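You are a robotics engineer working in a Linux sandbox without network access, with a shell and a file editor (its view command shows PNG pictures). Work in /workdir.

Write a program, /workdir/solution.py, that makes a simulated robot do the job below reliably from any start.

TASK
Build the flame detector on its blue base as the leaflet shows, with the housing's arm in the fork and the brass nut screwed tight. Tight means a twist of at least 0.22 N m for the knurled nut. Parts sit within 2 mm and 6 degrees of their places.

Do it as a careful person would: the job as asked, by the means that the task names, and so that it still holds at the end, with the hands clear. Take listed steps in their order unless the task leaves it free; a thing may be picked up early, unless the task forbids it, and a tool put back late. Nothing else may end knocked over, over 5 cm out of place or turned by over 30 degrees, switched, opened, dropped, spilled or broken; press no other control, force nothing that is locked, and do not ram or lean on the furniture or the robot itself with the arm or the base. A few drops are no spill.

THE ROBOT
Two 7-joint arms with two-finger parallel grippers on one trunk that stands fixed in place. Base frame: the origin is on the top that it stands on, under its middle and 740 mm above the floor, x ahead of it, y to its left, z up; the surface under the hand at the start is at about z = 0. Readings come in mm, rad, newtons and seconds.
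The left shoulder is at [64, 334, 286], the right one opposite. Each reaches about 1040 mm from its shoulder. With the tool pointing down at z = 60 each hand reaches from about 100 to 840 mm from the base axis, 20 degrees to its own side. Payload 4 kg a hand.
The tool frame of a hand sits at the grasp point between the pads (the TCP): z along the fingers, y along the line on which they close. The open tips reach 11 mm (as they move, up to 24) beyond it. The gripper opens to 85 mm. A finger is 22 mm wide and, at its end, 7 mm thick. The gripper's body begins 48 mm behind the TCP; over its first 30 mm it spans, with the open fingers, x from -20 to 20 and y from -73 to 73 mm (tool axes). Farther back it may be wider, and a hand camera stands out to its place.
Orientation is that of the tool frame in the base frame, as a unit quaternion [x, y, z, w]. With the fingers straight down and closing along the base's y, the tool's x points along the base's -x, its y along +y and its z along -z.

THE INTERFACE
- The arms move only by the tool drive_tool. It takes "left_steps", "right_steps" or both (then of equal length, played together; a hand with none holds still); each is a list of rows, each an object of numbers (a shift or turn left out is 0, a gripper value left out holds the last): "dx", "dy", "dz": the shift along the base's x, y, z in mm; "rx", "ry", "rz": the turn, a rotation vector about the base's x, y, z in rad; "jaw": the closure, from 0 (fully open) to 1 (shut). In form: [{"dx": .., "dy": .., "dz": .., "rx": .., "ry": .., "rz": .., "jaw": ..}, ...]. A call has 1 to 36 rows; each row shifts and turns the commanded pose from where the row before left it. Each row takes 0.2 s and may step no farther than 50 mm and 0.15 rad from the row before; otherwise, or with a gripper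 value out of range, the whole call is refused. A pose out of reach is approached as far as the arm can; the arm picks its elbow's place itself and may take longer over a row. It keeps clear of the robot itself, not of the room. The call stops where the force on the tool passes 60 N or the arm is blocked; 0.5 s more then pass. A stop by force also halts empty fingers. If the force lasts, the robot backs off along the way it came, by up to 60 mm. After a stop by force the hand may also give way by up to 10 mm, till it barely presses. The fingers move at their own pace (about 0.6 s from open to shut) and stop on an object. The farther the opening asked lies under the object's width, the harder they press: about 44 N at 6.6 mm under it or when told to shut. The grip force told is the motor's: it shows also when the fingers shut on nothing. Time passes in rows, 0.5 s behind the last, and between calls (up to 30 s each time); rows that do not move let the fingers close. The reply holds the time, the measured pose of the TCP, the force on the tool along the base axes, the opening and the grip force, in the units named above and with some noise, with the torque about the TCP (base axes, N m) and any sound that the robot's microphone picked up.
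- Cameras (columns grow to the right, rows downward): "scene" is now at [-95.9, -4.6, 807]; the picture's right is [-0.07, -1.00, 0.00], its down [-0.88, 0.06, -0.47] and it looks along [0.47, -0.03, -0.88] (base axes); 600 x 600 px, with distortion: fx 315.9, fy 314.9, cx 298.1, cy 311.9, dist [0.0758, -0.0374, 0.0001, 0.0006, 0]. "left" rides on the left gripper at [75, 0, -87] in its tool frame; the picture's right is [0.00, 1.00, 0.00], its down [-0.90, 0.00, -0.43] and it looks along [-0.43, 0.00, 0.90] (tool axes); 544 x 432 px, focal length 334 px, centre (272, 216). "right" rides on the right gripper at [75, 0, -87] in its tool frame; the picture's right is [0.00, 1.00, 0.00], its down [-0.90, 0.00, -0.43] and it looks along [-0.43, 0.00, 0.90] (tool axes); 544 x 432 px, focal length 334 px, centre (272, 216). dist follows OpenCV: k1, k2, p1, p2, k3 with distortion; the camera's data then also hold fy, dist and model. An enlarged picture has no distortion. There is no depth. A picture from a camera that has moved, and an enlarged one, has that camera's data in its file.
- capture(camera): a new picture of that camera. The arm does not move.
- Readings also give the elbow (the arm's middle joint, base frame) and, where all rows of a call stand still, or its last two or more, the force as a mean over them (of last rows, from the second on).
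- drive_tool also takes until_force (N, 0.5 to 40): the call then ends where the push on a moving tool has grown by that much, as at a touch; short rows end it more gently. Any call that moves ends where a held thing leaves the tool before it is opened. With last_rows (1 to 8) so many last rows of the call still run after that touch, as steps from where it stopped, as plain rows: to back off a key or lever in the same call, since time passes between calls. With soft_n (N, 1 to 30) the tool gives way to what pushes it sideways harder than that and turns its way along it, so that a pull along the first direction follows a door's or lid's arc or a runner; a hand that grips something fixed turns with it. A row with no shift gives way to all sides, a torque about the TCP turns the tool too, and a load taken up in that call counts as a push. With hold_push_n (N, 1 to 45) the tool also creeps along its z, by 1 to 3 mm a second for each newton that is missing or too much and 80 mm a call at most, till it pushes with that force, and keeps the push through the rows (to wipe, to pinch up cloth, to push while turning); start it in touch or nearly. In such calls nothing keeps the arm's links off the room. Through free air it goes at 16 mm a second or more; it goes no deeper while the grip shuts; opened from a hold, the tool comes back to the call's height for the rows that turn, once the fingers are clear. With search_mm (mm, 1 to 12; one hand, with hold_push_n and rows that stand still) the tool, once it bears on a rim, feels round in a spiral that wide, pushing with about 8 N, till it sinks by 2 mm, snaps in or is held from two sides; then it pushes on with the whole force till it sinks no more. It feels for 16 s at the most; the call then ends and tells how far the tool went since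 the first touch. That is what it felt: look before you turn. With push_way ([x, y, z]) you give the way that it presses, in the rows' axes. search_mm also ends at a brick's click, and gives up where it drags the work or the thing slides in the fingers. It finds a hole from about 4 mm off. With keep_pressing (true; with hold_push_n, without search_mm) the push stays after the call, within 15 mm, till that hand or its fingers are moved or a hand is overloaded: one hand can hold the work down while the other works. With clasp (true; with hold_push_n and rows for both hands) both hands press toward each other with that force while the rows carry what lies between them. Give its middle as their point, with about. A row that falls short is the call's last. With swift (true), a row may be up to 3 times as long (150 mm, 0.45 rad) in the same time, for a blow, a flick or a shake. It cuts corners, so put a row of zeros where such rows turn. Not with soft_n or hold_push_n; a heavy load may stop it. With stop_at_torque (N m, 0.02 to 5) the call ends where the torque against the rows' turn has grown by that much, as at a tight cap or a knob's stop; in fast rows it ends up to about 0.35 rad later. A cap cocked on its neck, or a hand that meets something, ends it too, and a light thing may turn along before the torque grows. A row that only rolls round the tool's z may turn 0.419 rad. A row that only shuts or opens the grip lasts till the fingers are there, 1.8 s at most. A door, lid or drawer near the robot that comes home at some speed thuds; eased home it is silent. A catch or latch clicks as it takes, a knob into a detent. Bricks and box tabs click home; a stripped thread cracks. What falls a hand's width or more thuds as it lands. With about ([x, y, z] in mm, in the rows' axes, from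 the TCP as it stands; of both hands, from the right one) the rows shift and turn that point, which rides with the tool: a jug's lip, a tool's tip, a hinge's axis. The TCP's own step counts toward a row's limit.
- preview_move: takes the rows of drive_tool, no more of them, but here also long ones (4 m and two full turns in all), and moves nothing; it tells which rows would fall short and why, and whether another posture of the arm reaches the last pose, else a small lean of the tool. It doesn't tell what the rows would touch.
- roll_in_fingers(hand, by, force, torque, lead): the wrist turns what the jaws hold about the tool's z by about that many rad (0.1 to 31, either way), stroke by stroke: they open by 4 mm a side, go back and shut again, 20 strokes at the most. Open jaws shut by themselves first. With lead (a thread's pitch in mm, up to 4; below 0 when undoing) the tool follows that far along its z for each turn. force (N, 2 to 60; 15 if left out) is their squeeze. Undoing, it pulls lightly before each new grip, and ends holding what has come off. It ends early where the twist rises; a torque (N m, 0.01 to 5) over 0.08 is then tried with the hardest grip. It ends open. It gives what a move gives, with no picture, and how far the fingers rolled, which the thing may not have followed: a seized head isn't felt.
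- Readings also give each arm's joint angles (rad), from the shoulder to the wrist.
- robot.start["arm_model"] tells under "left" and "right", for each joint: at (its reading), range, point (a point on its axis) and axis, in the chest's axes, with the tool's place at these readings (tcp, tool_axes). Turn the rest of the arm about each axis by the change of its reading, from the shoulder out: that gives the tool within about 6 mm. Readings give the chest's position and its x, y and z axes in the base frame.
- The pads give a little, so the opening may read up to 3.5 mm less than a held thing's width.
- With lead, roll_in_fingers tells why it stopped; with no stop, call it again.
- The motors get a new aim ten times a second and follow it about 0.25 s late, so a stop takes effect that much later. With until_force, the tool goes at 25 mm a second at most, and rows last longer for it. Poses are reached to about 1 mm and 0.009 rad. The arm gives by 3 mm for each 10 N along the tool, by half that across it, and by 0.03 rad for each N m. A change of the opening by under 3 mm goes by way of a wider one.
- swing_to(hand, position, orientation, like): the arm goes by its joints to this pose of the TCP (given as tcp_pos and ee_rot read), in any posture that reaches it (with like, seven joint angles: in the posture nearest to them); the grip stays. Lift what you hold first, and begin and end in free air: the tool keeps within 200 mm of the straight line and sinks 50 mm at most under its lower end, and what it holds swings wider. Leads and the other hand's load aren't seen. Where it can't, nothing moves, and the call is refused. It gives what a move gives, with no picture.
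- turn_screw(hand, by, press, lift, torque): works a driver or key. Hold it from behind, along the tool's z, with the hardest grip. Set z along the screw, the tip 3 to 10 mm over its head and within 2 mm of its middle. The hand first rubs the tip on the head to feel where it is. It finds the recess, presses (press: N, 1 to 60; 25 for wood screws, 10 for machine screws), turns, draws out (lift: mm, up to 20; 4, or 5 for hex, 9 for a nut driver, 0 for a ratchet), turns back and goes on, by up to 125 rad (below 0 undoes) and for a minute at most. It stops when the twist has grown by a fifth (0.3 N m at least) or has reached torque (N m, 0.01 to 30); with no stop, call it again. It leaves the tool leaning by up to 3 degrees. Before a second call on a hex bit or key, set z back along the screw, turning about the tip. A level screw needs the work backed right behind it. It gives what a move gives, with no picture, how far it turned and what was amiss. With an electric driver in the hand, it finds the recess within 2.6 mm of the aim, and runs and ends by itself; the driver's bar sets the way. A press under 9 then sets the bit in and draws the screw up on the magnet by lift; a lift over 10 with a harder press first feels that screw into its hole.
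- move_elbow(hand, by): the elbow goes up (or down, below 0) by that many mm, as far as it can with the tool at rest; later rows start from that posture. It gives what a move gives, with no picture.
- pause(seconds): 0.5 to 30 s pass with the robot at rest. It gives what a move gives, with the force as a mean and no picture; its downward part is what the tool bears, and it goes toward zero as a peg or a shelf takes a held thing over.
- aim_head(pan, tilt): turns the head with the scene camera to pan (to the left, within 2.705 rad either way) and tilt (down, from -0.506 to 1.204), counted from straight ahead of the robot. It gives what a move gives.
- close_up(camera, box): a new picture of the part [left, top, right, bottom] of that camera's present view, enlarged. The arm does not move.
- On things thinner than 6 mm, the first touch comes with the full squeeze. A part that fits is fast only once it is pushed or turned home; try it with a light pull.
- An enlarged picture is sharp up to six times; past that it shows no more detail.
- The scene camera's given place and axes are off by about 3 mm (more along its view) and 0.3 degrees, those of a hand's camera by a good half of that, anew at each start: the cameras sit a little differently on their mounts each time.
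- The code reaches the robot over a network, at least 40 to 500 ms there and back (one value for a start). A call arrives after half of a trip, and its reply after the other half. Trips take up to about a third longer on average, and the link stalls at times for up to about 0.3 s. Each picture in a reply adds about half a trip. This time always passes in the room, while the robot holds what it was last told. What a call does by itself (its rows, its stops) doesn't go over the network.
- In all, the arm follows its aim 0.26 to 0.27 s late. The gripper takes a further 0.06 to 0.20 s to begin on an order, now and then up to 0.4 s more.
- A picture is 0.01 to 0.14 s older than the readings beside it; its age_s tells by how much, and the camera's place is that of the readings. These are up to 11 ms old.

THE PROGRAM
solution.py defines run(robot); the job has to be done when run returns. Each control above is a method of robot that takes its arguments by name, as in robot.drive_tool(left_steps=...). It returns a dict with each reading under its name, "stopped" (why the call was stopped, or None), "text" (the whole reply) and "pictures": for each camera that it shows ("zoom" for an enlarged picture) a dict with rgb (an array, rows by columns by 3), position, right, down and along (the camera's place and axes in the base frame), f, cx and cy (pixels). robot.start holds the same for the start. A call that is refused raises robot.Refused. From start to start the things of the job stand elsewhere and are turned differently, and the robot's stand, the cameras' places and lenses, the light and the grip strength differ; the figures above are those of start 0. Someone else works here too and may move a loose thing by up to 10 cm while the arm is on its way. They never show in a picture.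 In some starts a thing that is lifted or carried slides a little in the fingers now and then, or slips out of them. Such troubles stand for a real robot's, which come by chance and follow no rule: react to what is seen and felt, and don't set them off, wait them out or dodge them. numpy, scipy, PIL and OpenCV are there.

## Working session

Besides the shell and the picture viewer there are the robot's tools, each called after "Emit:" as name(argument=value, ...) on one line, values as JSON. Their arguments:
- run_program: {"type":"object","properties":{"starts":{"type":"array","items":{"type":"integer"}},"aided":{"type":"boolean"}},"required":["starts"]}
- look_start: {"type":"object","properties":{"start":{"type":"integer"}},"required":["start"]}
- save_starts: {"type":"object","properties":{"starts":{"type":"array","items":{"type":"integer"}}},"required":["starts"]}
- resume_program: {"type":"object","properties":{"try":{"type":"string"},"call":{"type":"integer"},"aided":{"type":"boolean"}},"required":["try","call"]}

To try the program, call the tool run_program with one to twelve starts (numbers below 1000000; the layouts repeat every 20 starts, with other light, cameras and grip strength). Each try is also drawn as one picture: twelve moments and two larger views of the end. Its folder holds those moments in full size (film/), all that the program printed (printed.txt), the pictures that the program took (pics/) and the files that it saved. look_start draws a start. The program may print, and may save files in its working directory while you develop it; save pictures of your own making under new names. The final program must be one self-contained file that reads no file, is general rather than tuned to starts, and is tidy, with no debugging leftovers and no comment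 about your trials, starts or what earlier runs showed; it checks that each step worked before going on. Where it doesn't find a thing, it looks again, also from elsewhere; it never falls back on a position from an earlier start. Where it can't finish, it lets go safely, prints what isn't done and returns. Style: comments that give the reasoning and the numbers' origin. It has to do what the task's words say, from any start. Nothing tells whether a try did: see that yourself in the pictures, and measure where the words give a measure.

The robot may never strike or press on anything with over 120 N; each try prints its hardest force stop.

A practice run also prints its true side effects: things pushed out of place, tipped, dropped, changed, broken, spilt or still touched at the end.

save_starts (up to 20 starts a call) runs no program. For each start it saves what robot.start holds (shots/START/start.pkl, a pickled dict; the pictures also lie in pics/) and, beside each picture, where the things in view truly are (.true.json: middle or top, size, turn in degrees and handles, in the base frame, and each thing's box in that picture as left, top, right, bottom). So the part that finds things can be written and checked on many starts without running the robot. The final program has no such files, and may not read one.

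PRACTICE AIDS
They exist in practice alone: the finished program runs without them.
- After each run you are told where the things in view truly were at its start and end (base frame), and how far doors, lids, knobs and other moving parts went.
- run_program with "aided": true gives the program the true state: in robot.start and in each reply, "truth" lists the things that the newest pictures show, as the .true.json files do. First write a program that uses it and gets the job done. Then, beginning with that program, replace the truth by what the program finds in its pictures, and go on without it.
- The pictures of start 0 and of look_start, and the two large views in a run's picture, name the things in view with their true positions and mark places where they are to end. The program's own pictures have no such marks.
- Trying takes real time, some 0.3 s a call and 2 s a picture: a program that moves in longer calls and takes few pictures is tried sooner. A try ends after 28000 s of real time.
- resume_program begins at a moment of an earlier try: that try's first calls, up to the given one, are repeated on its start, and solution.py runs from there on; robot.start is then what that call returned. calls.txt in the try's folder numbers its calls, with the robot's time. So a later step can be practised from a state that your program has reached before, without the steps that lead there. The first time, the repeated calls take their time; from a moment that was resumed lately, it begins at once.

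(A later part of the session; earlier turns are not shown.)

```bash
cd /workdir && cat src/p1_*.py src/p2_*.py
```

```text
"""Builds the flame detector: jet, housing, ring, tube, ring, chimney and nut, in the leaflet's order.

Every part is found by matching the edges of a 3D model to the pictures: roughly in a survey by the
head camera, then exactly with a hand camera. The steel parts mirror the mat, so edges are used
rather than colour. Lengths are in mm, angles in rad, and poses are 4 x 4 matrices.
"""
import itertools
from collections import namedtuple
from contextlib import suppress
from functools import cached_property, lru_cache

import cv2
import numpy as np
from numpy.lib.stride_tricks import sliding_window_view
from scipy.spatial import cKDTree
from scipy.spatial.transform import Rotation

UP = np.array([0., 0., 1.])


# ---------------------------------------------------------------- poses

def pose(R=np.eye(3), p=(0, 0, 0)):
    T = np.eye(4)
    T[:3, :3], T[:3, 3] = R, p
    return T


def shift(x=0., y=0., z=0.):
    return pose(p=(x, y, z))


def turn(vector):
    return cv2.Rodrigues(np.asarray(vector, float))[0]


def spin(angle):
    return pose(turn((0, 0, angle)))


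def rotvec(R):
    return Rotation.from_matrix(R[:3, :3]).as_rotvec()


def inv(T):
    return pose(T[:3, :3].T, -T[:3, :3].T @ T[:3, 3])


def apply(T, points):
    return np.asarray(points, float) @ T[:3, :3].T + T[:3, 3]


def nudge(x):
    """The pose of a small shift x[:3] and turn x[3:]."""
    return pose(turn(x[3:]), x[:3])


def unit(v):
    return v / np.maximum(np.linalg.norm(v, axis=-1, keepdims=True), 1e-12)


def angle(a, b):
    return float(np.arccos(np.clip(unit(a) @ unit(b), -1, 1)))


def swing(a, b):
    """The shortest turn that takes direction a to direction b."""
    axis = np.cross(a, b)
    if np.linalg.norm(axis) < 1e-9:
        axis = np.cross(a, (1, 0, 0) if abs(a[0]) < .9 else (0, 1, 0))
    return turn(unit(axis) * angle(a, b))


def tilt(T):
    return angle(T[:3, 2], UP)


def heading(v):
    return float(np.arctan2(v[1], v[0]))


def wrap(a):
    return (a + np.pi) % (2 * np.pi) - np.pi


def around(count):
    return np.arange(count) * 2 * np.pi / count


# ---------------------------------------------------------------- solids

def line(a, b, gap):
    """Points about gap apart on the line from a to b, and its direction at each."""
    a, b = np.asarray(a, float), np.asarray(b, float)
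    n = max(1, round(np.linalg.norm(b - a) / gap))
    return a + np.outer((np.arange(n) + .5) / n, b - a), np.tile(unit(b - a), (n, 1))


class Round:
    """A turned solid: its profile runs anticlockwise through (radius, height); soft corners show no edge."""

    def __init__(self, profile, at=np.eye(4), soft=()):
        self.profile, self.at, self.soft = np.array(profile, float), at, soft
        self.z0 = self.profile[:, 1].min()
        # A raster of the profile in 0.1 mm cells, shrunk by one so that grazing rays pass.
        cells = np.round((self.profile - (0, self.z0)) * 10).astype(np.int32) + (0, 1)
        solid = np.zeros(cells.max(0)[::-1] + 2, np.uint8)
        self.solid = cv2.erode(cv2.fillPoly(solid, [cells], 1), np.ones((3, 3), np.uint8)) > 0
        r, z1 = self.profile.max(0)
        self.box = np.array([(-r, -r, self.z0), (r, r, z1)])

    def holds(self, P):
        r = np.minimum(np.hypot(P[..., 0], P[..., 1]) * 10 + .5, self.solid.shape[1] - 1)
        z = np.clip((P[..., 2] - self.z0) * 10 + 1.5, 0, self.solid.shape[0] - 1)
        return self.solid[z.astype(int), r.astype(int)]

    def edges(self, eye, gap):
        for i, ((r, z), (r2, z2)) in enumerate(zip(self.profile, np.roll(self.profile, -1, 0))):
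            if r > 0 and i not in self.soft:
                a = around(max(8, int(2 * np.pi * r / gap)))
                c, s = np.cos(a), np.sin(a)
                yield np.c_[r * c, r * s, z + 0 * a], np.c_[-s, c, 0 * a]
            if z2 - z > 1.4:  # an outer wall, longer than a chamfer: its two outlines, where the sight grazes it
                k = (r + (r2 - r) / (z2 - z) * (eye[2] - z)) / max(np.hypot(*eye[:2]), 1e-6)
                for a in heading(eye) + np.arccos(k) * np.array([-1, 1]) if abs(k) < .98 else ():
                    c, s = np.cos(a), np.sin(a)
                    yield line((r * c, r * s, z), (r2 * c, r2 * s, z2), gap)

    def skin(self, gap):
        rims = [line((*a, 0), (*b, 0), gap)[0][:, :2] for a, b in zip(self.profile, np.roll(self.profile, -1, 0))]
        return np.array([(r * np.cos(a), r * np.sin(a), z) for r, z in np.vstack([self.profile, *rims])
                         for a in around(max(1, int(2 * np.pi * r / gap) + 1))])


class Prism:
    """A solid with a convex, anticlockwise outline between two heights."""

    def __init__(self, corners, z0, z1, at=np.eye(4)):
        self.corners, self.at = np.array(corners, float), at
        side = np.roll(self.corners, -1, 0) - self.corners
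        self.normals = unit(np.c_[side[:, 1], -side[:, 0]])
        self.reach = (self.normals * self.corners).sum(1)
        self.box = np.array([(*self.corners.min(0), z0), (*self.corners.max(0), z1)])

    def holds(self, P):
        inside = (P[..., 2] > self.box[0, 2] + .1) & (P[..., 2] < self.box[1, 2] - .1)
        return inside & (P[..., :2] @ self.normals.T < self.reach - .1).all(-1)

    def edges(self, eye, gap):
        z0, z1 = self.box[:, 2]
        for a, b in zip(self.corners, np.roll(self.corners, -1, 0)):
            yield line((*a, z0), (*b, z0), gap)
            yield line((*a, z1), (*b, z1), gap)
            if z1 - z0 > 1:
                yield line((*a, z0), (*a, z1), gap)

    def skin(self, gap):
        axes = [np.linspace(a, b, int((b - a) / gap) + 2) for a, b in self.box.T]
        P = np.stack(np.meshgrid(*axes), -1).reshape(-1, 3)
        return P[(P[:, None] == self.box).any((1, 2))]


def block(x0, x1, y0, y1, z0, z1, at=np.eye(4)):
    return Prism([(x0, y0), (x1, y0), (x1, y1), (x0, y1)], z0, z1, at)


def placed(solids, T):
    """Solids with their poses, when the thing that they make up stands at T."""
    return [(solid, T @ solid.at) for solid in solids]


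def unhidden(P, eye, things):
    """Which of the points P can be seen from eye past the placed solids."""
    seen = np.ones(len(P), bool)
    for solid, T in things:
        start = apply(inv(T), P)
        way = unit(apply(inv(T), eye) - start) + 1e-9
        # Only the stretch of each ray inside the solid's bounding box is probed, finest at its start.
        cuts = (solid.box[:, None] - start) / way
        near, far = np.maximum(cuts.min(0).max(1), .45), cuts.max(0).min(1)
        i = np.flatnonzero(seen & (far > near))
        steps = near[i, None] + (far - near)[i, None] * np.linspace(.03, .99, 28) ** 1.6
        seen[i] = ~solid.holds(start[i, None] + way[i, None] * steps[..., None]).any(1)
    return seen


def outline(things, eye, gap, screens=()):
    """Points on the edges of the placed solids that eye sees, and the edges' directions there."""
    P, D = [], []
    for solid, T in things:
        for p, d in solid.edges(apply(inv(T), eye), gap):
            P.append(apply(T, p))
            D.append(d @ T[:3, :3].T)
    P, D = np.vstack(P), np.vstack(D)
    seen = unhidden(P, eye, [*things, *screens])
    return P[seen], D[seen]


# ---------------------------------------------------------------- the things, as measured in close-ups

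class Part:
    """A part's model: z runs along its axis, from the end that goes down."""

    def __init__(self, name, turned, details=(), folds=0, coarse=None, gap=3.5):
        self.name, self.solids = name, [*turned, *details]
        self.coarse = coarse or turned  # a stand-in that looks the same at every spin
        self.folds = folds  # how often it repeats in a turn about its axis; 0 if the spin does not show
        self.skin = np.vstack([apply(s.at, s.skin(gap)) for s in self.solids])
        self.height = self.skin[:, 2].max()
        self.middle = np.array([0, 0, self.height / 2])
        self.reach = np.linalg.norm(self.skin - self.middle, axis=1).max()
        self.plain = Part(name, self.coarse, gap=gap) if details else self


def rod(radius, z0, z1, at=np.eye(4)):
    return Round([(0, z0), (radius, z0), (radius, z1), (0, z1)], at)


PLATE_TOP = 14.
BASE = Part('base', [
    Round([(0, 25.6), (26.9, 25.6), (26.9, 39), (26.1, 40), (11, 40), (11, 47.5), (9.5, 49), (4.9, 49), (4, 48), (4, 20),
           (0, 20)])], [
    block(-69.8, 69.8, -54.7, 54.7, 2, PLATE_TOP), block(-27.7, 27.7, -27.7, 27.7, PLATE_TOP, 25.6),
    block(-50.2, 50.2, -50.2, -36, PLATE_TOP, 14.15),  # the label
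    *[Round([(0, PLATE_TOP), (2.95, PLATE_TOP), (2.95, 64), (1.15, 65.7), (0, 65.7)], shift(40, y)) for y in (-8.8, 8.8)],  # the fork
    *[Round([(1.5, PLATE_TOP), (3.2, PLATE_TOP), (3.2, 15.3), (1.5, 15.3)], shift(x, y), soft=(0, 1))
      for x in (-58, 58) for y in (-43, 43)]], folds=1)
JET_ENDS = [Round([(0, 0), (3.1, 0), (3.6, .6), (3.6, 13.8), (0, 13.8)]),
            Round([(0, 23.5), (2.92, 23.5), (2.92, 27.9), (1.08, 34.4), (0, 34.4)], soft=(2,))]
JET = Part('flame jet', JET_ENDS, [Prism([(6.88 * np.cos(a), 6.88 * np.sin(a)) for a in around(6) + np.pi / 6], 13.8, 23.5)],
           folds=6, coarse=[*JET_ENDS, rod(6.5, 13.8, 23.5)])
HOUSING = Part('housing', [
    Round([(12.5, 0), (16.2, 0), (17, .9), (17, 29.2), (16.55, 30), (16.55, 48.6), (15.5, 50), (12.9, 50), (11.95, 49),
           (11.95, 32.5), (7, 32.5), (7, 28.6), (11.55, 28.6), (11.55, 1)], soft=(1, 4, 5))], [
    Round([(0, 16.2), (4.95, 16.2), (4.95, 49.5), (2.8, 49.5), (2.8, 57.5), (0, 57.5)],
          pose(turn((0, np.pi / 2, 0)), (0, 0, 17)), soft=(1,))], folds=1)
RING = Part('insulator ring', [
    Round([(7.3, 0), (10.7, 0), (11.5, .8), (11.5, 7.2), (10.7, 8), (7.3, 8), (6.47, 7.2), (6.47, .8)])])
OVER = pose(np.diag([1., -1., -1.]), (0, 0, RING.height))  # turns a ring over
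TUBE = Part('collector tube', [
    Round([(4.05, 0), (5.2, 0), (5.94, .8), (5.94, 12.1), (10.93, 12.1), (10.93, 13.8), (5.94, 13.8), (5.94, 35.1),
           (5.2, 36), (4.05, 36)])])
CHIMNEY = Part('castle chimney', [
    Round([(6.6, 0), (14.92, 0), (14.92, 2.7), (10.95, 2.7), (10.95, 23.1), (10.2, 24), (6.6, 24)])],
    [block(7.1, 9.9, -2.9, 2.9, 24, 29, spin(a)) for a in around(4)], folds=4)
NUT = Part('knurled nut', [
    Round([(17.2, 0), (20.3, 0), (21.15, .8), (21.15, 14.2), (20, 15), (11.75, 15), (11.75, 11.8), (17.2, 11.8)], soft=(1, 3))])

# How each part is held: its width there, the height on its axis of the middle of the grip, and how far the
# finger tips reach past that. They stay just clear of the boss, the housing's step and rim, and the flanges.
HOLDS = {JET: (12, 19.5, 4), HOUSING: (33, 40, 8.5), RING: (23, 5.6, 2.2), TUBE: (12, 30, 6.5), CHIMNEY: (22, 14, 8),
         NUT: (42, 8, 5)}

# The leaflet's steps. Heights are those of the part's lower end over the base's underside: seat where it belongs,
# entry where it first meets its guide, and latest where it is held well enough by that to be let go.
Step = namedtuple('Step', 'part guide seat entry latest')
STEPS = [Step(JET, BASE, 35, 49, 43), Step(HOUSING, BASE, 40, 54, 44), Step(RING, HOUSING, 72.4, 90, 88.8),
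         Step(TUBE, HOUSING, 68.3, 81, 77.5), Step(RING, TUBE, 82.1, 104.3, 97), Step(CHIMNEY, TUBE, 90.1, 104.3, 98),
         Step(NUT, CHIMNEY, 86, 107.5, 94)]
NUT_HOME, LEAD = 81.5, 1.5  # where the nut's lip meets the chimney's flange, and the pitch of its thread
TIGHT = .32  # N m: the 0.22 asked for, and a margin for the wrist's noise of 0.02

# What else stands on the table; each has its front toward -y.
BOARD_TOP = 8.
SLAB = [block(-75, 75, -85, 85, 0, BOARD_TOP), block(-45.4, 45.4, -81.7, -70.5, BOARD_TOP, 8.15)]
SOCKETS = Part('sockets', [Round([(a, BOARD_TOP), (b, BOARD_TOP), (b, z), (a, z)], shift(x, -34.3))
                           for x, a, b, z in ((-38, 4.3, 8, 22), (38.4, 6.4, 10.2, 20.5))])
BOARD = Part('board', SLAB, gap=3)
SOCKET_BOARD = Part('board with sockets', SLAB + SOCKETS.solids, gap=3)
BOXES = [Part('wipes', [block(-60, 60, -57.5, 57.5, 0, 80), rod(24, 80, 80.2)], gap=10),
         Part('gloves', [block(-65, 65, -60, 60, 0, 70), rod(24, 70, 70.2)], gap=10)]
TISSUE = rod(28, 70, 110).skin(10)  # it sticks out of each box
CABINET = block(-500, 200, 115, 365, 0, 170).skin(25)  # where the table ends, to the left of the wipes
LEAN = pose(turn((1.068, 0, 0)), (0, 0, 2))  # the leaflet leans back by 0.55 mm per mm from its lower edge
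LEAFLET = Part('leaflet', [block(-210, 210, 0, 300, -2, 0, LEAN)],
               coarse=[block(x, x + 82, 0, 135, -2, 0, LEAN) for x in np.linspace(-209, 127, 5)], gap=10)

# The robot's trunk: its foot and the bracket on that, the arms' feet, and the pole that leans back to the head.
TRUNK = [rod(48, 0, 45), block(-40, 32, -34, 34, 45, 86), block(-40, 72, -27, 27, 86, 106),
         *[rod(50, 0, 340, shift(60, y)) for y in (-332, 332)]]
BODY = np.vstack([apply(s.at, s.skin(6)) for s in TRUNK[:3]] +
                 [apply(s.at, s.skin(14)) for s in (*TRUNK[3:], rod(18, 100, 700, pose(turn((0, -.13, 0)), (15, 0, 0))))])


def tip_reach(opening):
    """How far the finger tips reach beyond the TCP, as felt by touching the table."""
    return float(np.interp(opening, (0, 12, 23, 34, 42, 60, 85), (23.9, 24.2, 24, 23.2, 22.2, 19, 10.8)))


def hand_boxes(opening):
    """Boxes (low corner, high corner) round the hand, in the tool frame."""
    w, t = opening / 2, tip_reach(opening)
    finger = [((-11, w, t - 38), (11, w + 7.5, t)),  # pad
              ((-8, w, t - 38), (8, w + 14, t - 7)),  # its backing
              ((-15, w, t - 54), (15, w + 26, t - 38))]  # its joint
    mirrored = [((a[0], -b[1], a[2]), (b[0], -a[1], b[2])) for a, b in finger]
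    knuckles = 64 + opening * .11  # 73 when fully open
    return np.array(finger + mirrored + [
        ((-20, -knuckles, -105), (20, knuckles, t - 54)),
        ((-20, -42, -80), (20, 42, -48)),  # palm
        ((-32, -42, -105), (32, 42, -80)), ((-39, -42, -145), (39, 42, -105)),  # gripper body
        ((30, -28, -130), (102, 28, -68)),  # camera
        ((-48, -48, -190), (85, 48, -140)),  # wrist with its bulge
        ((-48, -48, -360), (48, 48, -190))], float)


def lowest(T, boxes):
    """The height of each box's lowest corner, when they are carried at T."""
    return T[2, 3] + (boxes * T[2, :3]).min(1).sum(1)


def clearance(T, boxes, cloud):
    """How far each of the boxes, carried at T, stays from the points of cloud and from the table."""
    gaps = lowest(T, boxes)
    P = apply(inv(T), cloud).astype(np.float32)
    P = P[((P > boxes[:, 0].min(0) - 30) & (P < boxes[:, 1].max(0) + 30)).all(1)]
    for i, (low, high) in enumerate(boxes if len(P) else ()):
        out = np.maximum(low - P, P - high)
        gaps[i] = min(gaps[i], (np.linalg.norm(np.maximum(out, 0), axis=1) + np.minimum(out.max(1), 0)).min())
    return np.minimum(gaps, 30)
```

```bash
cd /workdir && cat src/p3_*.py
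```

```text
# ---------------------------------------------------------------- arms

DOWN = pose(np.diag([-1., 1., -1.]))  # fingers straight down, the camera on the robot's side


class Trouble(Exception):
    """A step did not work out; the message says what was seen or felt."""


def closure(opening):
    return float(np.clip(1 - opening / 85, 0, 1))


class Hand:
    """One arm with its gripper and camera."""

    def __init__(self, robot, name, state):
        self.robot, self.name, self.state = robot, name, state
        self.side = 1 if name == 'left' else -1
        model = robot.start['arm_model'][name]
        chest = pose(np.array(robot.start['chest axes']).T, robot.start['chest position'])
        self.zero, self.limits = np.array(model['at']), np.array(model['range'])
        self.points, self.axes = apply(chest, model['point']), unit(np.array(model['axis']) @ chest[:3, :3].T)
        self.tool = chest @ pose(np.array(model['tool_axes']).T, model['tcp'])
        self.aim = self.pose  # rows add to the commanded pose, which the arm follows to about 1 mm
        self.mount = inv(self.pose) @ camera_pose(robot.start['pictures'][name])
        self.fix = None  # the camera's true pose in its given frame, once that has been measured
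        self.load = None  # what the fingers hold, as a match in the tool frame
        self.parked = False

    def reading(self, what):
        return self.state[f'{self.name}_{what}']

    @property
    def pose(self):
        return pose(Rotation.from_quat(self.reading('ee_rot')).as_matrix(), self.reading('tcp_pos'))

    @property
    def opening(self):
        return self.reading('opening')

    @property
    def holding(self):
        return self.load is not None and self.reading('gripper_force') > 5  # they are never told to shut fully

    def call(self, control, **arguments):
        try:
            reply = getattr(self.robot, control)(**arguments)
        except self.robot.Refused as refusal:
            raise Trouble(f'{control} was refused: {refusal}') from None
        self.state.update(reply)
        if reply['stopped'] or control != 'drive_tool' or 'out of reach' in reply['text']:
            self.aim = self.pose
        return reply

    # -- kinematics

    def forward(self, q):
        T, points, axes = np.eye(4), [], []
        for p, a, by in zip(self.points, self.axes, q - self.zero):
            points.append(apply(T, p))
            axes.append(T[:3, :3] @ a)
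            R = turn(a * by)
            T = T @ pose(R, p - R @ p)
        return T @ self.tool, np.array(points), np.array(axes)

    def posture(self, goal):
        """Joint angles for the goal with the elbow straight up, or None if that nears a joint's end."""
        wrist = apply(goal, (0, 0, -310)) - self.points[1]  # the wrist bends 310 mm behind the TCP
        bearing = heading(wrist)
        q = np.array([-self.side * bearing, .3, 0, 1.8, 0, 1., -self.side * wrap(heading(goal[:3, 0]) - bearing)])
        free = [0, 1, 3, 4, 5, 6]
        for _ in range(30):
            T, points, axes = self.forward(q)
            error = np.r_[goal[:3, 3] - T[:3, 3], 300 * rotvec(goal @ inv(T))]
            if np.abs(error).max() < 1:
                q = wrap(q)
                margin = np.minimum(q - self.limits[:, 0], self.limits[:, 1] - q)
                return q if (margin > (.2, .2, .2, .03, .2, .1, .3)).all() else None
            J = np.r_[np.cross(axes, T[:3, 3] - points).T, 300 * axes.T][:, free]
            step = np.linalg.solve(J.T @ J + 100 * np.eye(6), J.T @ error)
            q[free] += step * min(1, .5 / np.abs(step).max())
        return None

    def roll_to(self, goal):
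        """The tool's roll about its own z on the way to goal, round the side that the last joint allows."""
        start = self.aim
        leant = swing(start[:3, 2], goal[:3, 2]) @ start[:3, :3]
        roll = heading((leant.T @ goal[:3, :3])[:, 0])
        q0, q1 = np.array(self.reading('joint angles')), self.posture(goal)
        if q1 is None or abs(q1[6] - q0[6]) < 1.5:
            return roll
        way = [self.forward(q0 + (q1 - q0) * s)[0] for s in np.linspace(0, 1, 13)]
        by_joints = sum(rotvec(inv(a) @ b)[2] for a, b in zip(way, way[1:]))
        return by_joints + wrap(roll - by_joints)

    # -- moving

    def path(self, goal, step=40., start=None, roll=None):
        """Poses on the straight way to goal, one for each row."""
        start, roll = (self.aim, self.roll_to(goal)) if start is None else (start, roll)
        lean = rotvec(swing(start[:3, 2], goal[:3, 2]))
        if roll is None:
            roll = heading(((turn(lean) @ start[:3, :3]).T @ goal[:3, :3])[:, 0])
        way = goal[:3, 3] - start[:3, 3]
        count = int(max(np.linalg.norm(way) / step, np.hypot(np.linalg.norm(lean), roll) / .14)) + 1
        return [pose(turn(lean * s) @ start[:3, :3] @ turn((0, 0, roll * s)), start[:3, 3] + way * s)
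                for s in np.arange(1, count + 1) / count]

    def rows(self, path):
        return [dict(zip(('dx', 'dy', 'dz', 'rx', 'ry', 'rz'), np.r_[b[:3, 3] - a[:3, 3], rotvec(b @ inv(a))].tolist()))
                for a, b in zip([self.aim, *path], path)]

    def can_follow(self, path):
        """Asks the robot, which also knows its own body and the other arm."""
        every = len(path) // 36 + 1
        rows = self.rows(path[(len(path) - 1) % every::every])
        return not rows or 'fall short' not in self.robot.preview_move(**{f'{self.name}_steps': rows})['text']

    def follow(self, path, opening=None, **options):
        """Drives along the path; tells why it was stopped, if it was."""
        for first in range(0, len(path), 36):
            rows = self.rows(path[first:first + 36])
            if opening is not None:
                rows[0]['jaw'] = closure(opening)
            self.aim = path[first:first + 36][-1]
            reply = self.call('drive_tool', **{f'{self.name}_steps': rows}, **options)
            if reply['stopped']:
                return reply['stopped']
        return None

    def go(self, path, opening=None):
        """Drives along a path on which nothing should stop it."""
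        if stop := self.follow(path, opening):
            raise Trouble(f'the {self.name} arm was {stop}')

    def move(self, goal, step=40., **options):
        return self.follow(self.path(goal, step), **options)

    def settle(self, goal, across=.5, along=1.):
        """Moves to goal and corrects till it is that near, sideways and in height.

        The joints stick and then jump by about 1 mm, so a move ends up to 2.5 mm off and a full correction overshoots.
        """
        for attempt in range(9):
            error = self.pose[:3, 3] - goal[:3, 3]
            if attempt or np.abs(self.aim - goal).max() < 1e-6:
                slack = 1 + attempt / 8
                if (np.hypot(*error[:2]) < across * slack and abs(error[2]) < along * slack
                        and np.linalg.norm(rotvec(self.pose @ inv(goal))) < max(.012, .01 * across)):
                    return
                self.aim = pose(self.pose[:3, :3], goal[:3, 3] + .75 * error)
            self.go(self.path(goal, 25))
        if np.linalg.norm(error) > across + 2.5:
            raise Trouble(f'the {self.name} arm stays {np.linalg.norm(error):.0f} mm short of a pose')

    def feel(self, goal, force, step=2.):
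        """Moves to goal in short rows; tells whether a touch of that many newtons stopped it."""
        return bool(self.move(goal, step, until_force=force))

    def jaws(self, opening):
        self.call('drive_tool', **{f'{self.name}_steps': [{'jaw': closure(opening)}]})

    def fingers(self):
        """The fingers as placed solids, for what they hide from the camera."""
        return [(block(*box.T.ravel()), self.pose) for box in hand_boxes(self.opening)[:6]]

    def look(self, point, half):
        """A close-up that reaches half (mm) to each side of the point."""
        fix = np.eye(4) if self.fix is None else self.fix
        picture = self.robot.start['pictures'][self.name]
        size = np.array(picture['rgb'].shape[1::-1])
        q = apply(inv(self.pose @ self.mount @ fix), point)
        reach = np.minimum(picture['f'] * half / max(q[2], 30) * size / size.min(), size / 2)
        middle = np.clip((picture['cx'], picture['cy']) + picture['f'] * q[:2] / max(q[2], 30), reach, size - reach)
        reply = self.robot.close_up(camera=self.name, box=np.r_[middle - reach, middle + reach].tolist())
        return view_of(reply['pictures']['zoom'], fix)

    def swing_to(self, goal):
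        q = self.posture(goal)
        if q is None:
            raise Trouble('a pose is out of reach')
        self.call('swing_to', hand=self.name, position=goal[:3, 3].tolist(), like=q.tolist(),
                  orientation=Rotation.from_matrix(goal[:3, :3]).as_quat().tolist())


def camera_pose(picture):
    u, _, vt = np.linalg.svd(np.array([picture['right'], picture['down'], picture['along']], float).T)
    return pose(u @ vt, picture['position'])
```

```bash
cd /workdir && cat src/p4_*.py src/p5_*.py
```

```text
# ---------------------------------------------------------------- pictures

class View:
    """A picture with its pinhole camera; slack (mm) is how far the camera may be from where it is thought."""

    def __init__(self, rgb, camera, f, centre, slack):
        self.rgb, self.camera, self.f, self.centre, self.slack = rgb, camera, f, np.asarray(centre, float), slack
        self.size = np.array(rgb.shape[1::-1])

    @property
    def eye(self):
        return self.camera[:3, 3]

    def project(self, P):
        q = apply(inv(self.camera), P)
        return self.centre + self.f * q[..., :2] / q[..., 2:]

    def cast(self, pixel, z):
        """The point at height z that the pixel shows."""
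        way = self.camera[:3, :3] @ np.r_[(pixel - self.centre) / self.f, 1]
        return self.eye + way * (z - self.eye[2]) / way[2]

    def scale(self, point):
        """Pixels per mm at the point."""
        return self.f / apply(inv(self.camera), point)[2]

    def shows(self, pixels):
        return ((pixels > 3) & (pixels < self.size - 3)).all(-1)

    def colours(self, P):
        u, v = np.clip(self.project(P), 0, self.size - 1).astype(int).T
        return self.rgb[v, u].astype(float)

    def reduced(self, factor):
        if factor > .9:
            return self
        small = cv2.resize(self.rgb, None, fx=factor, fy=factor, interpolation=cv2.INTER_AREA)
        return View(small, self.camera, self.f * factor, self.centre * factor, self.slack)

    def cropped(self, point, half):
        """The square that reaches half (mm) to each side of the point."""
        low, high = (np.clip(self.project(point) + k * half * self.scale(point), 0, self.size).astype(int) for k in (-1, 1))
        return View(self.rgb[low[1]:high[1], low[0]:high[0]], self.camera, self.f, self.centre - low, self.slack)

    def trace(self, P, D):
        """Pixels of the edge points P, and the normals there of edges that run along D."""
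        pixels = self.project(P)
        return pixels, unit(self.project(P + .05 * D) - pixels)[:, ::-1] * (1, -1)

    @cached_property
    def gradient(self):
        """Gradients of the log picture (alike in bright and dim light), and the size that grain gives them."""
        level = cv2.GaussianBlur(np.log(self.rgb.astype(np.float32) + 25), (0, 0), 1.)
        gx, gy = (cv2.Sobel(level, cv2.CV_32F, a, 1 - a, ksize=3) / 8 for a in (1, 0))
        return gx, gy, max(.006, 2.5 * float(np.median(np.sqrt((gx[::3, ::3] ** 2 + gy[::3, ::3] ** 2).mean(2)))))

    def crossings(self, pixels, normals, reach):
        """The four clearest edges that cross each normal within reach: offsets and strengths (0 to 1)."""
        gx, gy, grain = self.gradient
        steps = np.arange(-np.ceil(reach) - 1, np.ceil(reach) + 2)
        tangents = normals[:, ::-1] * (-1, 1)
        probes = [(pixels[:, None] + normals[:, None] * steps[:, None] + tangents[:, None] * slide - .5).astype(np.float32)
                  for slide in (-1.5, 0, 1.5)]
        X, Y = (sum(cv2.remap(g, at, None, cv2.INTER_LINEAR) for at in probes) / 3 for g in (gx, gy))
        across, along = (np.sqrt(((X * v[:, :1, None] + Y * v[:, 1:, None]) ** 2).mean(2)) for v in (normals, tangents))
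        a, b, c = across[:, :-2], across[:, 1:-1], across[:, 2:]
        clean = np.maximum(b - 1.5 * along[:, 1:-1], 0)  # an edge that runs another way does not count
        strength = np.where((b > a) & (b >= c), clean ** 2 / (clean ** 2 + grain ** 2), 0)
        offset = steps[1:-1] + np.clip(.5 * (a - c) / np.minimum(a - 2 * b + c, -1e-9), -.5, .5)
        best = np.argsort(-strength, 1)[:, :4]
        return np.take_along_axis(offset, best, 1), np.take_along_axis(strength, best, 1)

    @cached_property
    def crests(self):
        """Thin edges: their strength (0 to 1) and the direction across them, for each pixel."""
        gx, gy, grain = self.gradient
        xx, yy, xy = (gx * gx).mean(2), (gy * gy).mean(2), (gx * gy).mean(2)
        power, direction = xx + yy, .5 * np.arctan2(2 * xy, xx - yy)
        v, u = np.indices(power.shape, np.float32)
        ahead, behind = (cv2.remap(power, u + k * np.cos(direction), v + k * np.sin(direction), cv2.INTER_LINEAR)
                         for k in (1, -1))
        return ((power >= ahead) & (power > behind)) * power ** 2 / (power ** 2 + (1.6 * grain) ** 4), direction

    @cached_property
    def field(self):
        """For 8 directions: how much nearer each pixel is to such an edge than the pixels round it."""
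        strength, direction = self.crests
        maps = []
        for way in around(16)[:8]:
            near = cv2.dilate(strength * np.maximum(np.cos(2 * (direction - np.float32(way))), 0) ** 2, np.ones((3, 3)))
            near = cv2.GaussianBlur(near, (0, 0), 1.)
            maps.append(near - .7 * cv2.blur(near, (15, 15)))
        return np.array(maps, np.float32)

    def search(self, guesses, radius, stride=2):
        """Slides each (pose, middle, edge points, directions) by up to radius mm: (score, pose), best first."""
        found, windows, r = [], None, 0
        for T, middle, P, D in guesses:
            centre = apply(T, middle)
            if windows is None:
                r = int(radius * self.scale(centre) / stride + 1) * stride
                windows = self.windows(r)[..., ::stride, ::stride]
            pixels, normals = self.trace(apply(T, P), D @ T[:3, :3].T)
            way = np.round(np.arctan2(normals[:, 1], normals[:, 0]) * 8 / np.pi).astype(int) % 8
            u, v = np.clip(pixels + r + 1, 0, self.size + 2 * r + 1).astype(int).T
            sums = windows[way, v, u].sum(0) - .12 * len(P)  # a point with no edge near counts against
            best = np.unravel_index(sums.argmax(), sums.shape)
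            moved = self.cast(self.project(centre) + np.array(best[::-1]) * stride - r, centre[2])
            found.append((float(sums[best]), shift(*moved - centre) @ T))
        return sorted(found, key=lambda f: -f[0])

    def windows(self, r):
        kept = self.__dict__.setdefault('padded', {})
        if r not in kept:
            kept[r] = np.pad(self.field, ((0, 0), (2 * r + 1,) * 2, (2 * r + 1,) * 2))
        return sliding_window_view(kept[r], (2 * r + 1,) * 2, (1, 2))


def view_of(picture, fix=np.eye(4), slack=.3):
    return View(picture['rgb'], camera_pose(picture) @ fix, picture['f'], (picture['cx'], picture['cy']), slack)


def plan_view(wide, tiles, px=2., xs=(-60, 860), ys=(-680, 680)):
    """Joins the head camera's pictures into one, as a camera at its place would take it looking straight down."""
    eye = np.array(wide['position'], float)
    camera = pose([[0, -1, 0], [-1, 0, 0], [0, 0, -1]], eye)
    size = int((ys[1] - ys[0]) * px), int((xs[1] - xs[0]) * px)
    ground = np.array([[0, -1 / px, xs[1] - .5 / px], [-1 / px, 0, ys[1] - .5 / px], [0, 0, 1]])  # pixel to x, y
    rays = np.stack([*np.indices(size[::-1])[::-1, 2::5, 2::5], np.ones((size[1] // 5, size[0] // 5))], -1).reshape(-1, 3)
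    lens = np.array([[wide['f'], 0, wide['cx'] - .5], [0, wide.get('fy', wide['f']), wide['cy'] - .5], [0, 0, 1]])
    source = cv2.projectPoints(rays @ (inv(camera_pose(wide))[:3, [0, 1, 3]] @ ground).T, np.zeros(3), np.zeros(3), lens,
                               np.array(wide.get('dist', np.zeros(5)), float))[0].astype(np.float32)
    rgb = cv2.remap(wide['rgb'], cv2.resize(source.reshape(size[1] // 5, -1, 2), size), None, cv2.INTER_CUBIC,
                    borderMode=cv2.BORDER_REPLICATE)
    blurry = rgb.copy()
    for tile in tiles:
        lens = np.array([[tile['f'], 0, tile['cx'] - .5], [0, tile['f'], tile['cy'] - .5], [0, 0, 1]])
        warp = lens @ inv(camera_pose(tile))[:3, [0, 1, 3]] @ ground
        flags = cv2.INTER_LINEAR | cv2.WARP_INVERSE_MAP
        sharp = cv2.warpPerspective(tile['rgb'], warp, size, flags=flags)
        inside = cv2.warpPerspective(np.full(tile['rgb'].shape[:2], 255, np.uint8), warp, size, flags=flags) == 255
        gain = np.median(blurry[inside][::50] / (sharp[inside][::50] + .01), 0)  # each tile has its own exposure
        rgb[inside] = np.clip(sharp[inside] * gain, 0, 255)
    return View(rgb, camera, px * eye[2], ((ys[1] - eye[1]) * px, (xs[1] - eye[0]) * px), 3.)


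# ---------------------------------------------------------------- matching models to pictures

FREE = (4, 4, 4, .15, .15, .15)  # how far a pose may be off: mm along and rad about x, y and z
LEVEL = (4, 4, .3, 1e-3, 1e-3, .15)  # for a thing that stands on a known surface

SURE, SEEN = .66, .5  # shares of its edges that a rightly placed model usually shows, and shows at least


class Match:
    """A part at a pose, the share of its edges that the pictures show there, and the weight of that evidence."""

    def __init__(self, part, T, share=0., score=-99.):
        self.part, self.pose, self.share, self.score = part, T, share, score
        self.views = []  # the hand camera's views of it

    @property
    def middle(self):
        return apply(self.pose, self.part.middle)


def edge_gap(part):
    return float(np.clip(part.reach / 22, .8, 3))


def thinned(points, cell):
    """Indices of one point in each cell, so that edges that lie behind each other count once."""
    return np.unique(np.floor(points / cell) @ (1, 1e4), return_index=True)[1]


def rate(part, T, view, screens=(), blur=0.):
    """Compares the part at T with the view. Edges earn what they match beyond chance, which clutter raises."""
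    P, D = outline(placed(part.solids, T), view.eye, edge_gap(part), screens)
    pixels, normals = view.trace(P, D)
    scale = view.scale(apply(T, part.middle))
    kept = thinned(pixels, .8 * edge_gap(part) * scale)
    inside = kept[view.shows(pixels[kept])]
    if len(inside) < 12:
        return Match(part, T)
    sigma = .6 + (.1 + blur) * scale
    offset, strength = view.crossings(pixels[inside], normals[inside], 5 * sigma)
    hit, left, right = ((strength * np.exp(-.5 * (offset / sigma - k) ** 2)).max(1) for k in (0, -3.5, 3.5))
    return Match(part, T, hit.sum() / max(len(hit), .8 * len(kept)), (hit - .35 * (left + right) - .2).sum() * edge_gap(part))


def fit(part, T, views, spread=FREE, screens=(), axes=np.eye(3), start=1.2, prior=None, mount=None):
    """Moves the part from T till its edges lie on those of the views; start is how far off they may be (mm).

    The pose is held near prior (else T) by spread, taken along axes. Each point is shared softly among the
    edges near it, ever more narrowly. If mount (a spread) is given, the views come from one camera whose
    pose on its mount is fitted too, and the views are corrected by that.
    """
    prior = T if prior is None else prior
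    pivot = pose(axes, apply(prior, part.middle))
    offset = inv(pivot) @ T @ inv(prior) @ pivot
    x = np.r_[offset[:3, 3], rotvec(offset), np.zeros(6 + 2 * len(views))]
    cameras, scales = [v.camera for v in views], [v.scale(pivot[:3, 3]) for v in views]
    slack = [v.slack * s if len(views) > 1 else 1e-3 for v, s in zip(views, scales)]
    # Neighbouring points share their errors, so about ten of them count as one reading.
    stiffness = 10 / np.r_[spread, mount or [1e-6] * 6, np.repeat(slack, 2)] ** 2
    for blur in start * np.array([1, .6, .35, .2, .1, 0]):
        rows = []
        for i, (view, scale) in enumerate(zip(views, scales)):
            P, D = outline(placed(part.solids, T), view.eye, edge_gap(part), screens)
            pixels, normals = view.trace(P, D)
            pixels += x[12 + 2 * i:14 + 2 * i]
            inside = view.shows(pixels)
            if not inside.any():
                continue
            P, pixels, normals = P[inside], pixels[inside], normals[inside]
            q = apply(inv(view.camera), P)
            push = np.c_[normals, -(normals * q[:, :2]).sum(1) / q[:, 2]] * view.f / q[:, 2:]  # px per mm, camera axes
            local = push @ view.camera[:3, :3].T @ axes
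            J = np.zeros((len(P), len(x)))
            J[:, :3], J[:, 3:6] = local, np.cross((P - apply(T, part.middle)) @ axes, local)
            J[:, 6:9], J[:, 9:12] = -push, -np.cross(q, push)
            J[:, 12 + 2 * i:14 + 2 * i] = normals
            sigma = .6 + (.04 + blur) * scale
            rows.append((J / sigma, *(a / b for a, b in zip(view.crossings(pixels, normals, 3 * sigma + 1), (sigma, 1)))))
        if not rows:
            break
        J, offsets, strengths = (np.vstack(a) for a in zip(*rows))
        step = np.zeros(len(x))
        for _ in range(8):
            weights = strengths * np.exp(-.5 * (offsets - (J @ step)[:, None]) ** 2)
            weights /= weights.sum(1, keepdims=True) + .15  # the rest is the chance that no edge shows
            step = np.linalg.solve(J.T @ (J * weights.sum(1, keepdims=True)) + np.diag(stiffness),
                                   J.T @ (weights * offsets).sum(1) - stiffness * x)
        x += step
        T = pivot @ nudge(x[:6]) @ inv(pivot) @ prior
        for view, camera in zip(views, cameras) if mount else ():
            view.camera = camera @ nudge(x[6:12])
    last = views[-1]
    last.centre += x[-2:]
    match = rate(part, T, last, screens)
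    last.centre -= x[-2:]
    return match


def refit(part, T, views, spread=FREE, screens=(), axes=np.eye(3), leaps=(1.5, 1.5, 1.5, .07, .07, .07)):
    """Like fit, but if the match is not sure it also starts from poses that are a leap away from T."""
    best = fit(part, T, views, spread, screens, axes, 1.)
    pivot = pose(axes, apply(T, part.middle))
    for leap in np.vstack([np.zeros(6), np.diag(leaps), -np.diag(leaps)])[np.r_[True, np.tile(leaps, 2) > 0]]:
        if best.share > SURE:
            break
        other = fit(part, pivot @ nudge(leap) @ inv(pivot) @ T, views, spread, screens, axes, .5, T)
        best = max(best, other, key=lambda m: m.score)
    return best


@lru_cache(None)
def sketch(part, degrees):
    """The coarse model's edges, seen from that far off its axis."""
    R = turn((0, np.radians(degrees), 0))
    P, D = outline(placed(part.coarse, np.eye(4)), part.middle + 400 * R[:, 2], 1.5)
    kept = thinned(P @ R[:, :2], 1.3)
    return P[kept], D[kept]


def convincing(match):
    """Whether a match found by searching is real. One that is mostly hidden can have a high share by chance."""
    return match.share > SEEN and match.score > .25 * len(sketch(match.part, 30)[0])


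def attitudes(tilts):
    """Directions about 10 degrees apart, at these tilts (degrees) from upright."""
    return [np.array([np.sin(t) * np.cos(a), np.sin(t) * np.sin(a), np.cos(t)])
            for t in np.radians(tilts) for a in around(int(36 * abs(np.sin(t))) + 1)]


STANDING = attitudes([0])
ANYHOW = attitudes([0, 12, 24, 36, 48, 77, 90, 103, 166, 180])  # upright, leaning on an edge, lying, upside down


def resting(part, axis, point, floor, eye):
    """A guess for View.search: the part with that axis, resting at height floor on the line of sight to point."""
    sight = unit(eye - point)
    x = unit(sight - (sight @ axis) * axis + 1e-9)
    R = np.c_[x, np.cross(axis, x), axis]
    P, D = sketch(part, 5 * round(np.degrees(angle(axis, sight)) / 5))
    height = floor - ((part.plain.skin - part.middle) @ R[2]).min()
    middle = point + sight * (height - point[2]) / sight[2]
    return pose(R, middle - R @ part.middle), part.middle, P, D


def spun(part, T, view, screens=()):
    """T turned about the part's axis to where its details match best."""
    if not part.folds:
        return T
    count = int(min(72, 5 * part.reach / part.folds))
    return max((rate(part, T @ spin(a / part.folds), view, screens, .7) for a in around(count)), key=lambda m: m.score).pose


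def recognise(part, view, small, point, radius, floor, axes=ANYHOW, screens=(), tries=3):
    """The best match of the part within radius of point; small is the view at about 2 pixels per mm."""
    if part is RING:  # alike at both ends
        axes = [a for a in axes if a[2] > -.01]
    found = small.search([resting(part, a, point, floor, view.eye) for a in axes], radius)
    picked = [next(T for _, T in found if abs(T[2, 2] - axes[0][2]) < 1e-6)]  # the first attitude is the likeliest
    for _, T in found[:40]:
        if len(picked) < tries and all(angle(T[:3, 2], other[:3, 2]) > .15 or
                                       np.linalg.norm(apply(T, part.middle) - apply(other, part.middle)) > 3
                                       for other in picked):
            picked.append(T)
    best = Match(part, picked[0])
    for i, T in enumerate(picked):
        red, _, blue = view.colours(apply(T, part.plain.skin)).T
        if (np.mean(red > 1.5 * blue + 5) > .3) != (part is NUT):  # only the nut is mostly brass
            continue
        match = fit(part.plain, T, [view], FREE, screens, start=.8)
        if part.plain is not part and match.share > .33:
            match = fit(part, spun(part, match.pose, view, screens), [view], FREE, screens, start=.6)
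        if match.part is part and match.score > best.score + (2 if i else 0):
            best = match
        if best.share > SURE:
            break
    return best


def rest_level(match, views, screens):
    """If the part stands upright on the mat, a board or the plate, that fixes its height."""
    T = match.pose
    if match.part is RING and T[2, 2] < 0:
        T = match.pose = T @ OVER
    floor = min((0, BOARD_TOP, PLATE_TOP), key=lambda z: abs(z - T[2, 3]) + 2 * (z == PLATE_TOP))
    if tilt(T) > .07 or abs(T[2, 3] - floor) > 4:
        return match
    middle = views[-1].cast(views[-1].project(match.middle), floor + match.part.middle[2])
    upright = pose(swing(T[:3, 2], UP) @ T[:3, :3], middle - match.part.middle)
    level = fit(match.part, upright, views, LEVEL, screens, start=.5)
    return level if level.share > match.share - .07 else match


def spot_near(part, T, view, screens, radius, spread):
    """A part of the detector that stands within radius of T."""
    P, D = outline(placed(part.solids, T), view.eye, edge_gap(part), screens)
    P, D, coarse = apply(inv(T), P), D @ T[:3, :3], part is BASE
    if len(P) < 12:
        return Match(part, T)
    small = view.reduced((1 if coarse else 2.5) / view.scale(apply(T, part.middle)))
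    turns = np.linspace(-.1, .1, 9) if coarse else (0,)
    found = small.search([(T @ spin(a), P.mean(0), P, D) for a in turns], radius, 1)[0][1]
    return max((fit(part, S, [view], spread, screens, start=2.5 if coarse else 1) for S in (T, found)), key=lambda m: m.score)


def spot_held(part, T, view, tool, fingers):
    """The part near T in the fingers. They centre it along the tool's y, but it may slide or pivot between them."""
    axes, spread = tool[:3, :3], (1.5, .6, 1, .015, .08, .08)
    best = refit(part, T, [view], spread, fingers, axes, (1.5, .8, 2, 0, .07, .07 * bool(part.folds)))
    if best.share < SURE - .06:
        pivot, guesses = pose(axes, apply(T, part.middle)), []
        for pitch, slid in itertools.product(np.radians(np.arange(-63, 64, 7)), (-6, 0, 6, 12)):
            S = pivot @ pose(turn((0, pitch, 0)), (0, 0, slid)) @ inv(pivot) @ T
            P, D = outline(placed(part.coarse, S), view.eye, 1.5, fingers)
            guesses.append((S, part.middle, apply(inv(S), P), D @ S[:3, :3]))
        for _, S in view.reduced(2 / view.scale(pivot[:3, 3])).search(guesses, 13)[:5]:
            S = spun(part, fit(part.plain, S, [view], (4, 1, 4, .04, .15, .1), fingers, axes, .8).pose, view, fingers)
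            other = fit(part, S, [view], (3, 1, 3, .04, .1, .1), fingers, axes, .6)
            best = other if other.score > 1.1 * best.score + 2 else best
    return best


# ---------------------------------------------------------------- the survey of the table

TABLE = (-20, 620, -520, 520)  # the stretch in x and y that is searched for parts


def head_pictures(robot):
    """The head camera's view of the table, and twelve parts of it enlarged about six times."""
    robot.aim_head(pan=0, tilt=1.15)
    wide = robot.capture(camera='scene')['pictures']['scene']
    lens = np.array([[wide['f'], 0, wide['cx']], [0, wide.get('fy', wide['f']), wide['cy']], [0, 0, 1]])
    tiles = []
    for x, y in itertools.product((90, 290, 490), (-375, -125, 125, 375)):
        corners = apply(inv(camera_pose(wide)), [(x + a, y + b, 0) for a in (-105, 105) for b in (-130, 130)])
        pixels = cv2.projectPoints(corners, np.zeros(3), np.zeros(3), lens,
                                   np.array(wide.get('dist', np.zeros(5)), float))[0][:, 0]
        box = np.clip(np.r_[pixels.min(0), pixels.max(0)], 0, np.tile(wide['rgb'].shape[1::-1], 2))
        tiles.append(robot.close_up(camera='scene', box=box.tolist())['pictures']['zoom'])
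    return wide, tiles


def spot_large(part, plan, yaws, tries, allowed=lambda T: True):
    """The best match of a large thing that stands on the table, turned by one of the yaws."""
    P, D = outline(placed(part.coarse if part is LEAFLET else part.solids, np.eye(4)), np.array([0, -100, 2e3]), 6)
    guesses = [(shift(x, y) @ spin(yaw), P.mean(0), P, D)
               for x in range(100, 701, 100) for y in range(-500, 501, 100) for yaw in yaws]
    coarse, fine = plan
    matches, tried = [Match(part, np.eye(4))], []
    for _, T in coarse.search(guesses, 52, stride=1):
        if allowed(T) and all(np.linalg.norm(T[:2, 3] - S[:2, 3]) > 20 or abs(T[:3, 0] @ S[:3, 0]) < .98 for S in tried):
            tried.append(T)
            starts = [T, T @ spin(np.pi)] if part is BASE else [T]  # its plate looks alike both ways
            if part is LEAFLET:  # its panels look alike, but only the right place is pale all over
                starts = [max((T @ shift(82 * k) for k in range(-4, 5)),
                              key=lambda S: coarse.colours(apply(S, part.skin)).min(1).mean())]
            matches += [fit(part, S, [fine], (8, 8, .1, 1e-4, 1e-4, .1), start=2.5) for S in starts]
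        if len(tried) == tries:
            break
    return max(matches, key=lambda m: m.score)


def spot_fixtures(plan):
    """The base, and the leaflet, boxes and boards; these last face the robot, give or take 25 degrees."""
    views = plan.reduced(1 / 6), plan.reduced(.5)
    facing = np.radians(np.arange(-115, -64, 5))
    plate = np.array([(x, y, 10) for x in np.linspace(-60, 60, 7) for y in np.linspace(-45, 45, 6)])

    def blue(T):  # the plate shows at least a tenth more blue than green or red, whatever the light's cast
        red, green, blue = np.median(views[0].colours(apply(T, plate)), 0)
        return blue > 1.03 * max(red, green)

    def on_free_mat(T):
        red, green, blue = np.median(views[0].colours(apply(T, plate)), 0)
        return (green < .56 * (red + blue) and apply(inv(found[0].pose), T[:3, 3])[1] < -30 and
                all(np.linalg.norm(T[:2, 3] - m.pose[:2, 3]) > 110 for m in [base, *found[1:]]))

    base = spot_large(BASE, views, around(72)[:36], 8, blue)
    found = [spot_large(part, views, facing, 3) for part in (LEAFLET, *BOXES)]
    for _ in range(2):
        found.append(spot_large(BOARD, views, facing, 4, on_free_mat))
    max(found[-2:], key=lambda b: rate(SOCKETS, b.pose, plan.cropped(b.middle, 130), blur=.8).score).part = SOCKET_BOARD
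    return base, [m for m in found if m.share > .22]


def floor_at(point, fixtures):
    """The height of what lies under the point."""
    for thing in fixtures:
        if thing.part in (BOARD, SOCKET_BOARD, BASE):
            low, high = thing.part.solids[thing.part is BASE].box
            if (np.abs(apply(inv(thing.pose), point)[:2]) < high[:2]).all():
                return thing.pose[2, 3] + high[2]
    return 0.


def spot_blobs(plan, fixtures):
    """Places with edges that run all ways and that the fixtures do not explain, the clearest first."""
    view = plan.reduced(.5)
    strength, direction = view.crests
    x0, x1, y0, y1 = TABLE
    free = cv2.fillPoly(np.zeros(strength.shape, np.uint8),
                        [view.project([(x0, y0, 0), (x1, y0, 0), (x1, y1, 0), (x0, y1, 0)]).astype(np.int32)], 1)
    solids = placed(TRUNK, np.eye(4)) + [s for thing in fixtures for s in placed(thing.part.solids, thing.pose)]
    for solid, T in solids:
        hull = cv2.convexHull(view.project(apply(T, solid.skin(25))).astype(np.int32))
        cv2.polylines(free, [hull], True, 0, 4)
        if not 7 < np.ptp(solid.box[:, 2]) < 13 or isinstance(solid, Round):  # only plates may carry parts
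            cv2.fillConvexPoly(free, hull, 0)
    for pixel in view.project(outline(solids, view.eye, 2)[0]).astype(int):
        cv2.circle(free, pixel.tolist(), 2, 0, -1)
    ways = [cv2.GaussianBlur(strength * free * np.maximum(np.cos(2 * (direction - np.float32(way))), 0), (0, 0), 7)
            for way in around(8)[:4]]
    blob = np.min(ways, 0) + .3 * np.sort(ways, 0)[1]
    v, u = np.nonzero((blob == cv2.dilate(blob, np.ones((21, 21)))) & (blob > .006))
    return [view.cast(np.array([u[i], v[i]]) + .5, 12) for i in np.argsort(-blob[v, u])[:24]]


def spot_parts(plan, fixtures, parts):
    """Clear and doubtful matches of these parts, the best first. Where two overlap, the worse is doubtful."""
    matches, screens = [], placed(TRUNK, np.eye(4))
    for point in spot_blobs(plan, fixtures):
        view, floor = plan.cropped(point, 95), floor_at(point, fixtures)
        for axes in STANDING, ANYHOW:
            if not any(m.share > .58 and covers(m, plan, [point]) for m in matches):
                matches += [recognise(part, view, view, point, 12 + part.reach / 3, floor, axes, screens, 3)
                            for part in parts]
    clear, doubtful = [], []
    for match in sorted((m for m in matches if m.score > 10), key=lambda m: -m.score * m.share):
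        skin = apply(match.pose, match.part.plain.skin[::7])
        (doubtful if match.share < .45 or any(covers(other, plan, skin) for other in clear) else clear).append(match)
    return clear, doubtful


def covers(match, view, points):
    """Whether the match's outline in the view holds a good share of the points."""
    hull = cv2.convexHull(view.project(apply(match.pose, match.part.skin)).astype(np.float32))
    return np.mean([cv2.pointPolygonTest(hull, p.tolist(), True) > -4 for p in view.project(points)]) > .45
```

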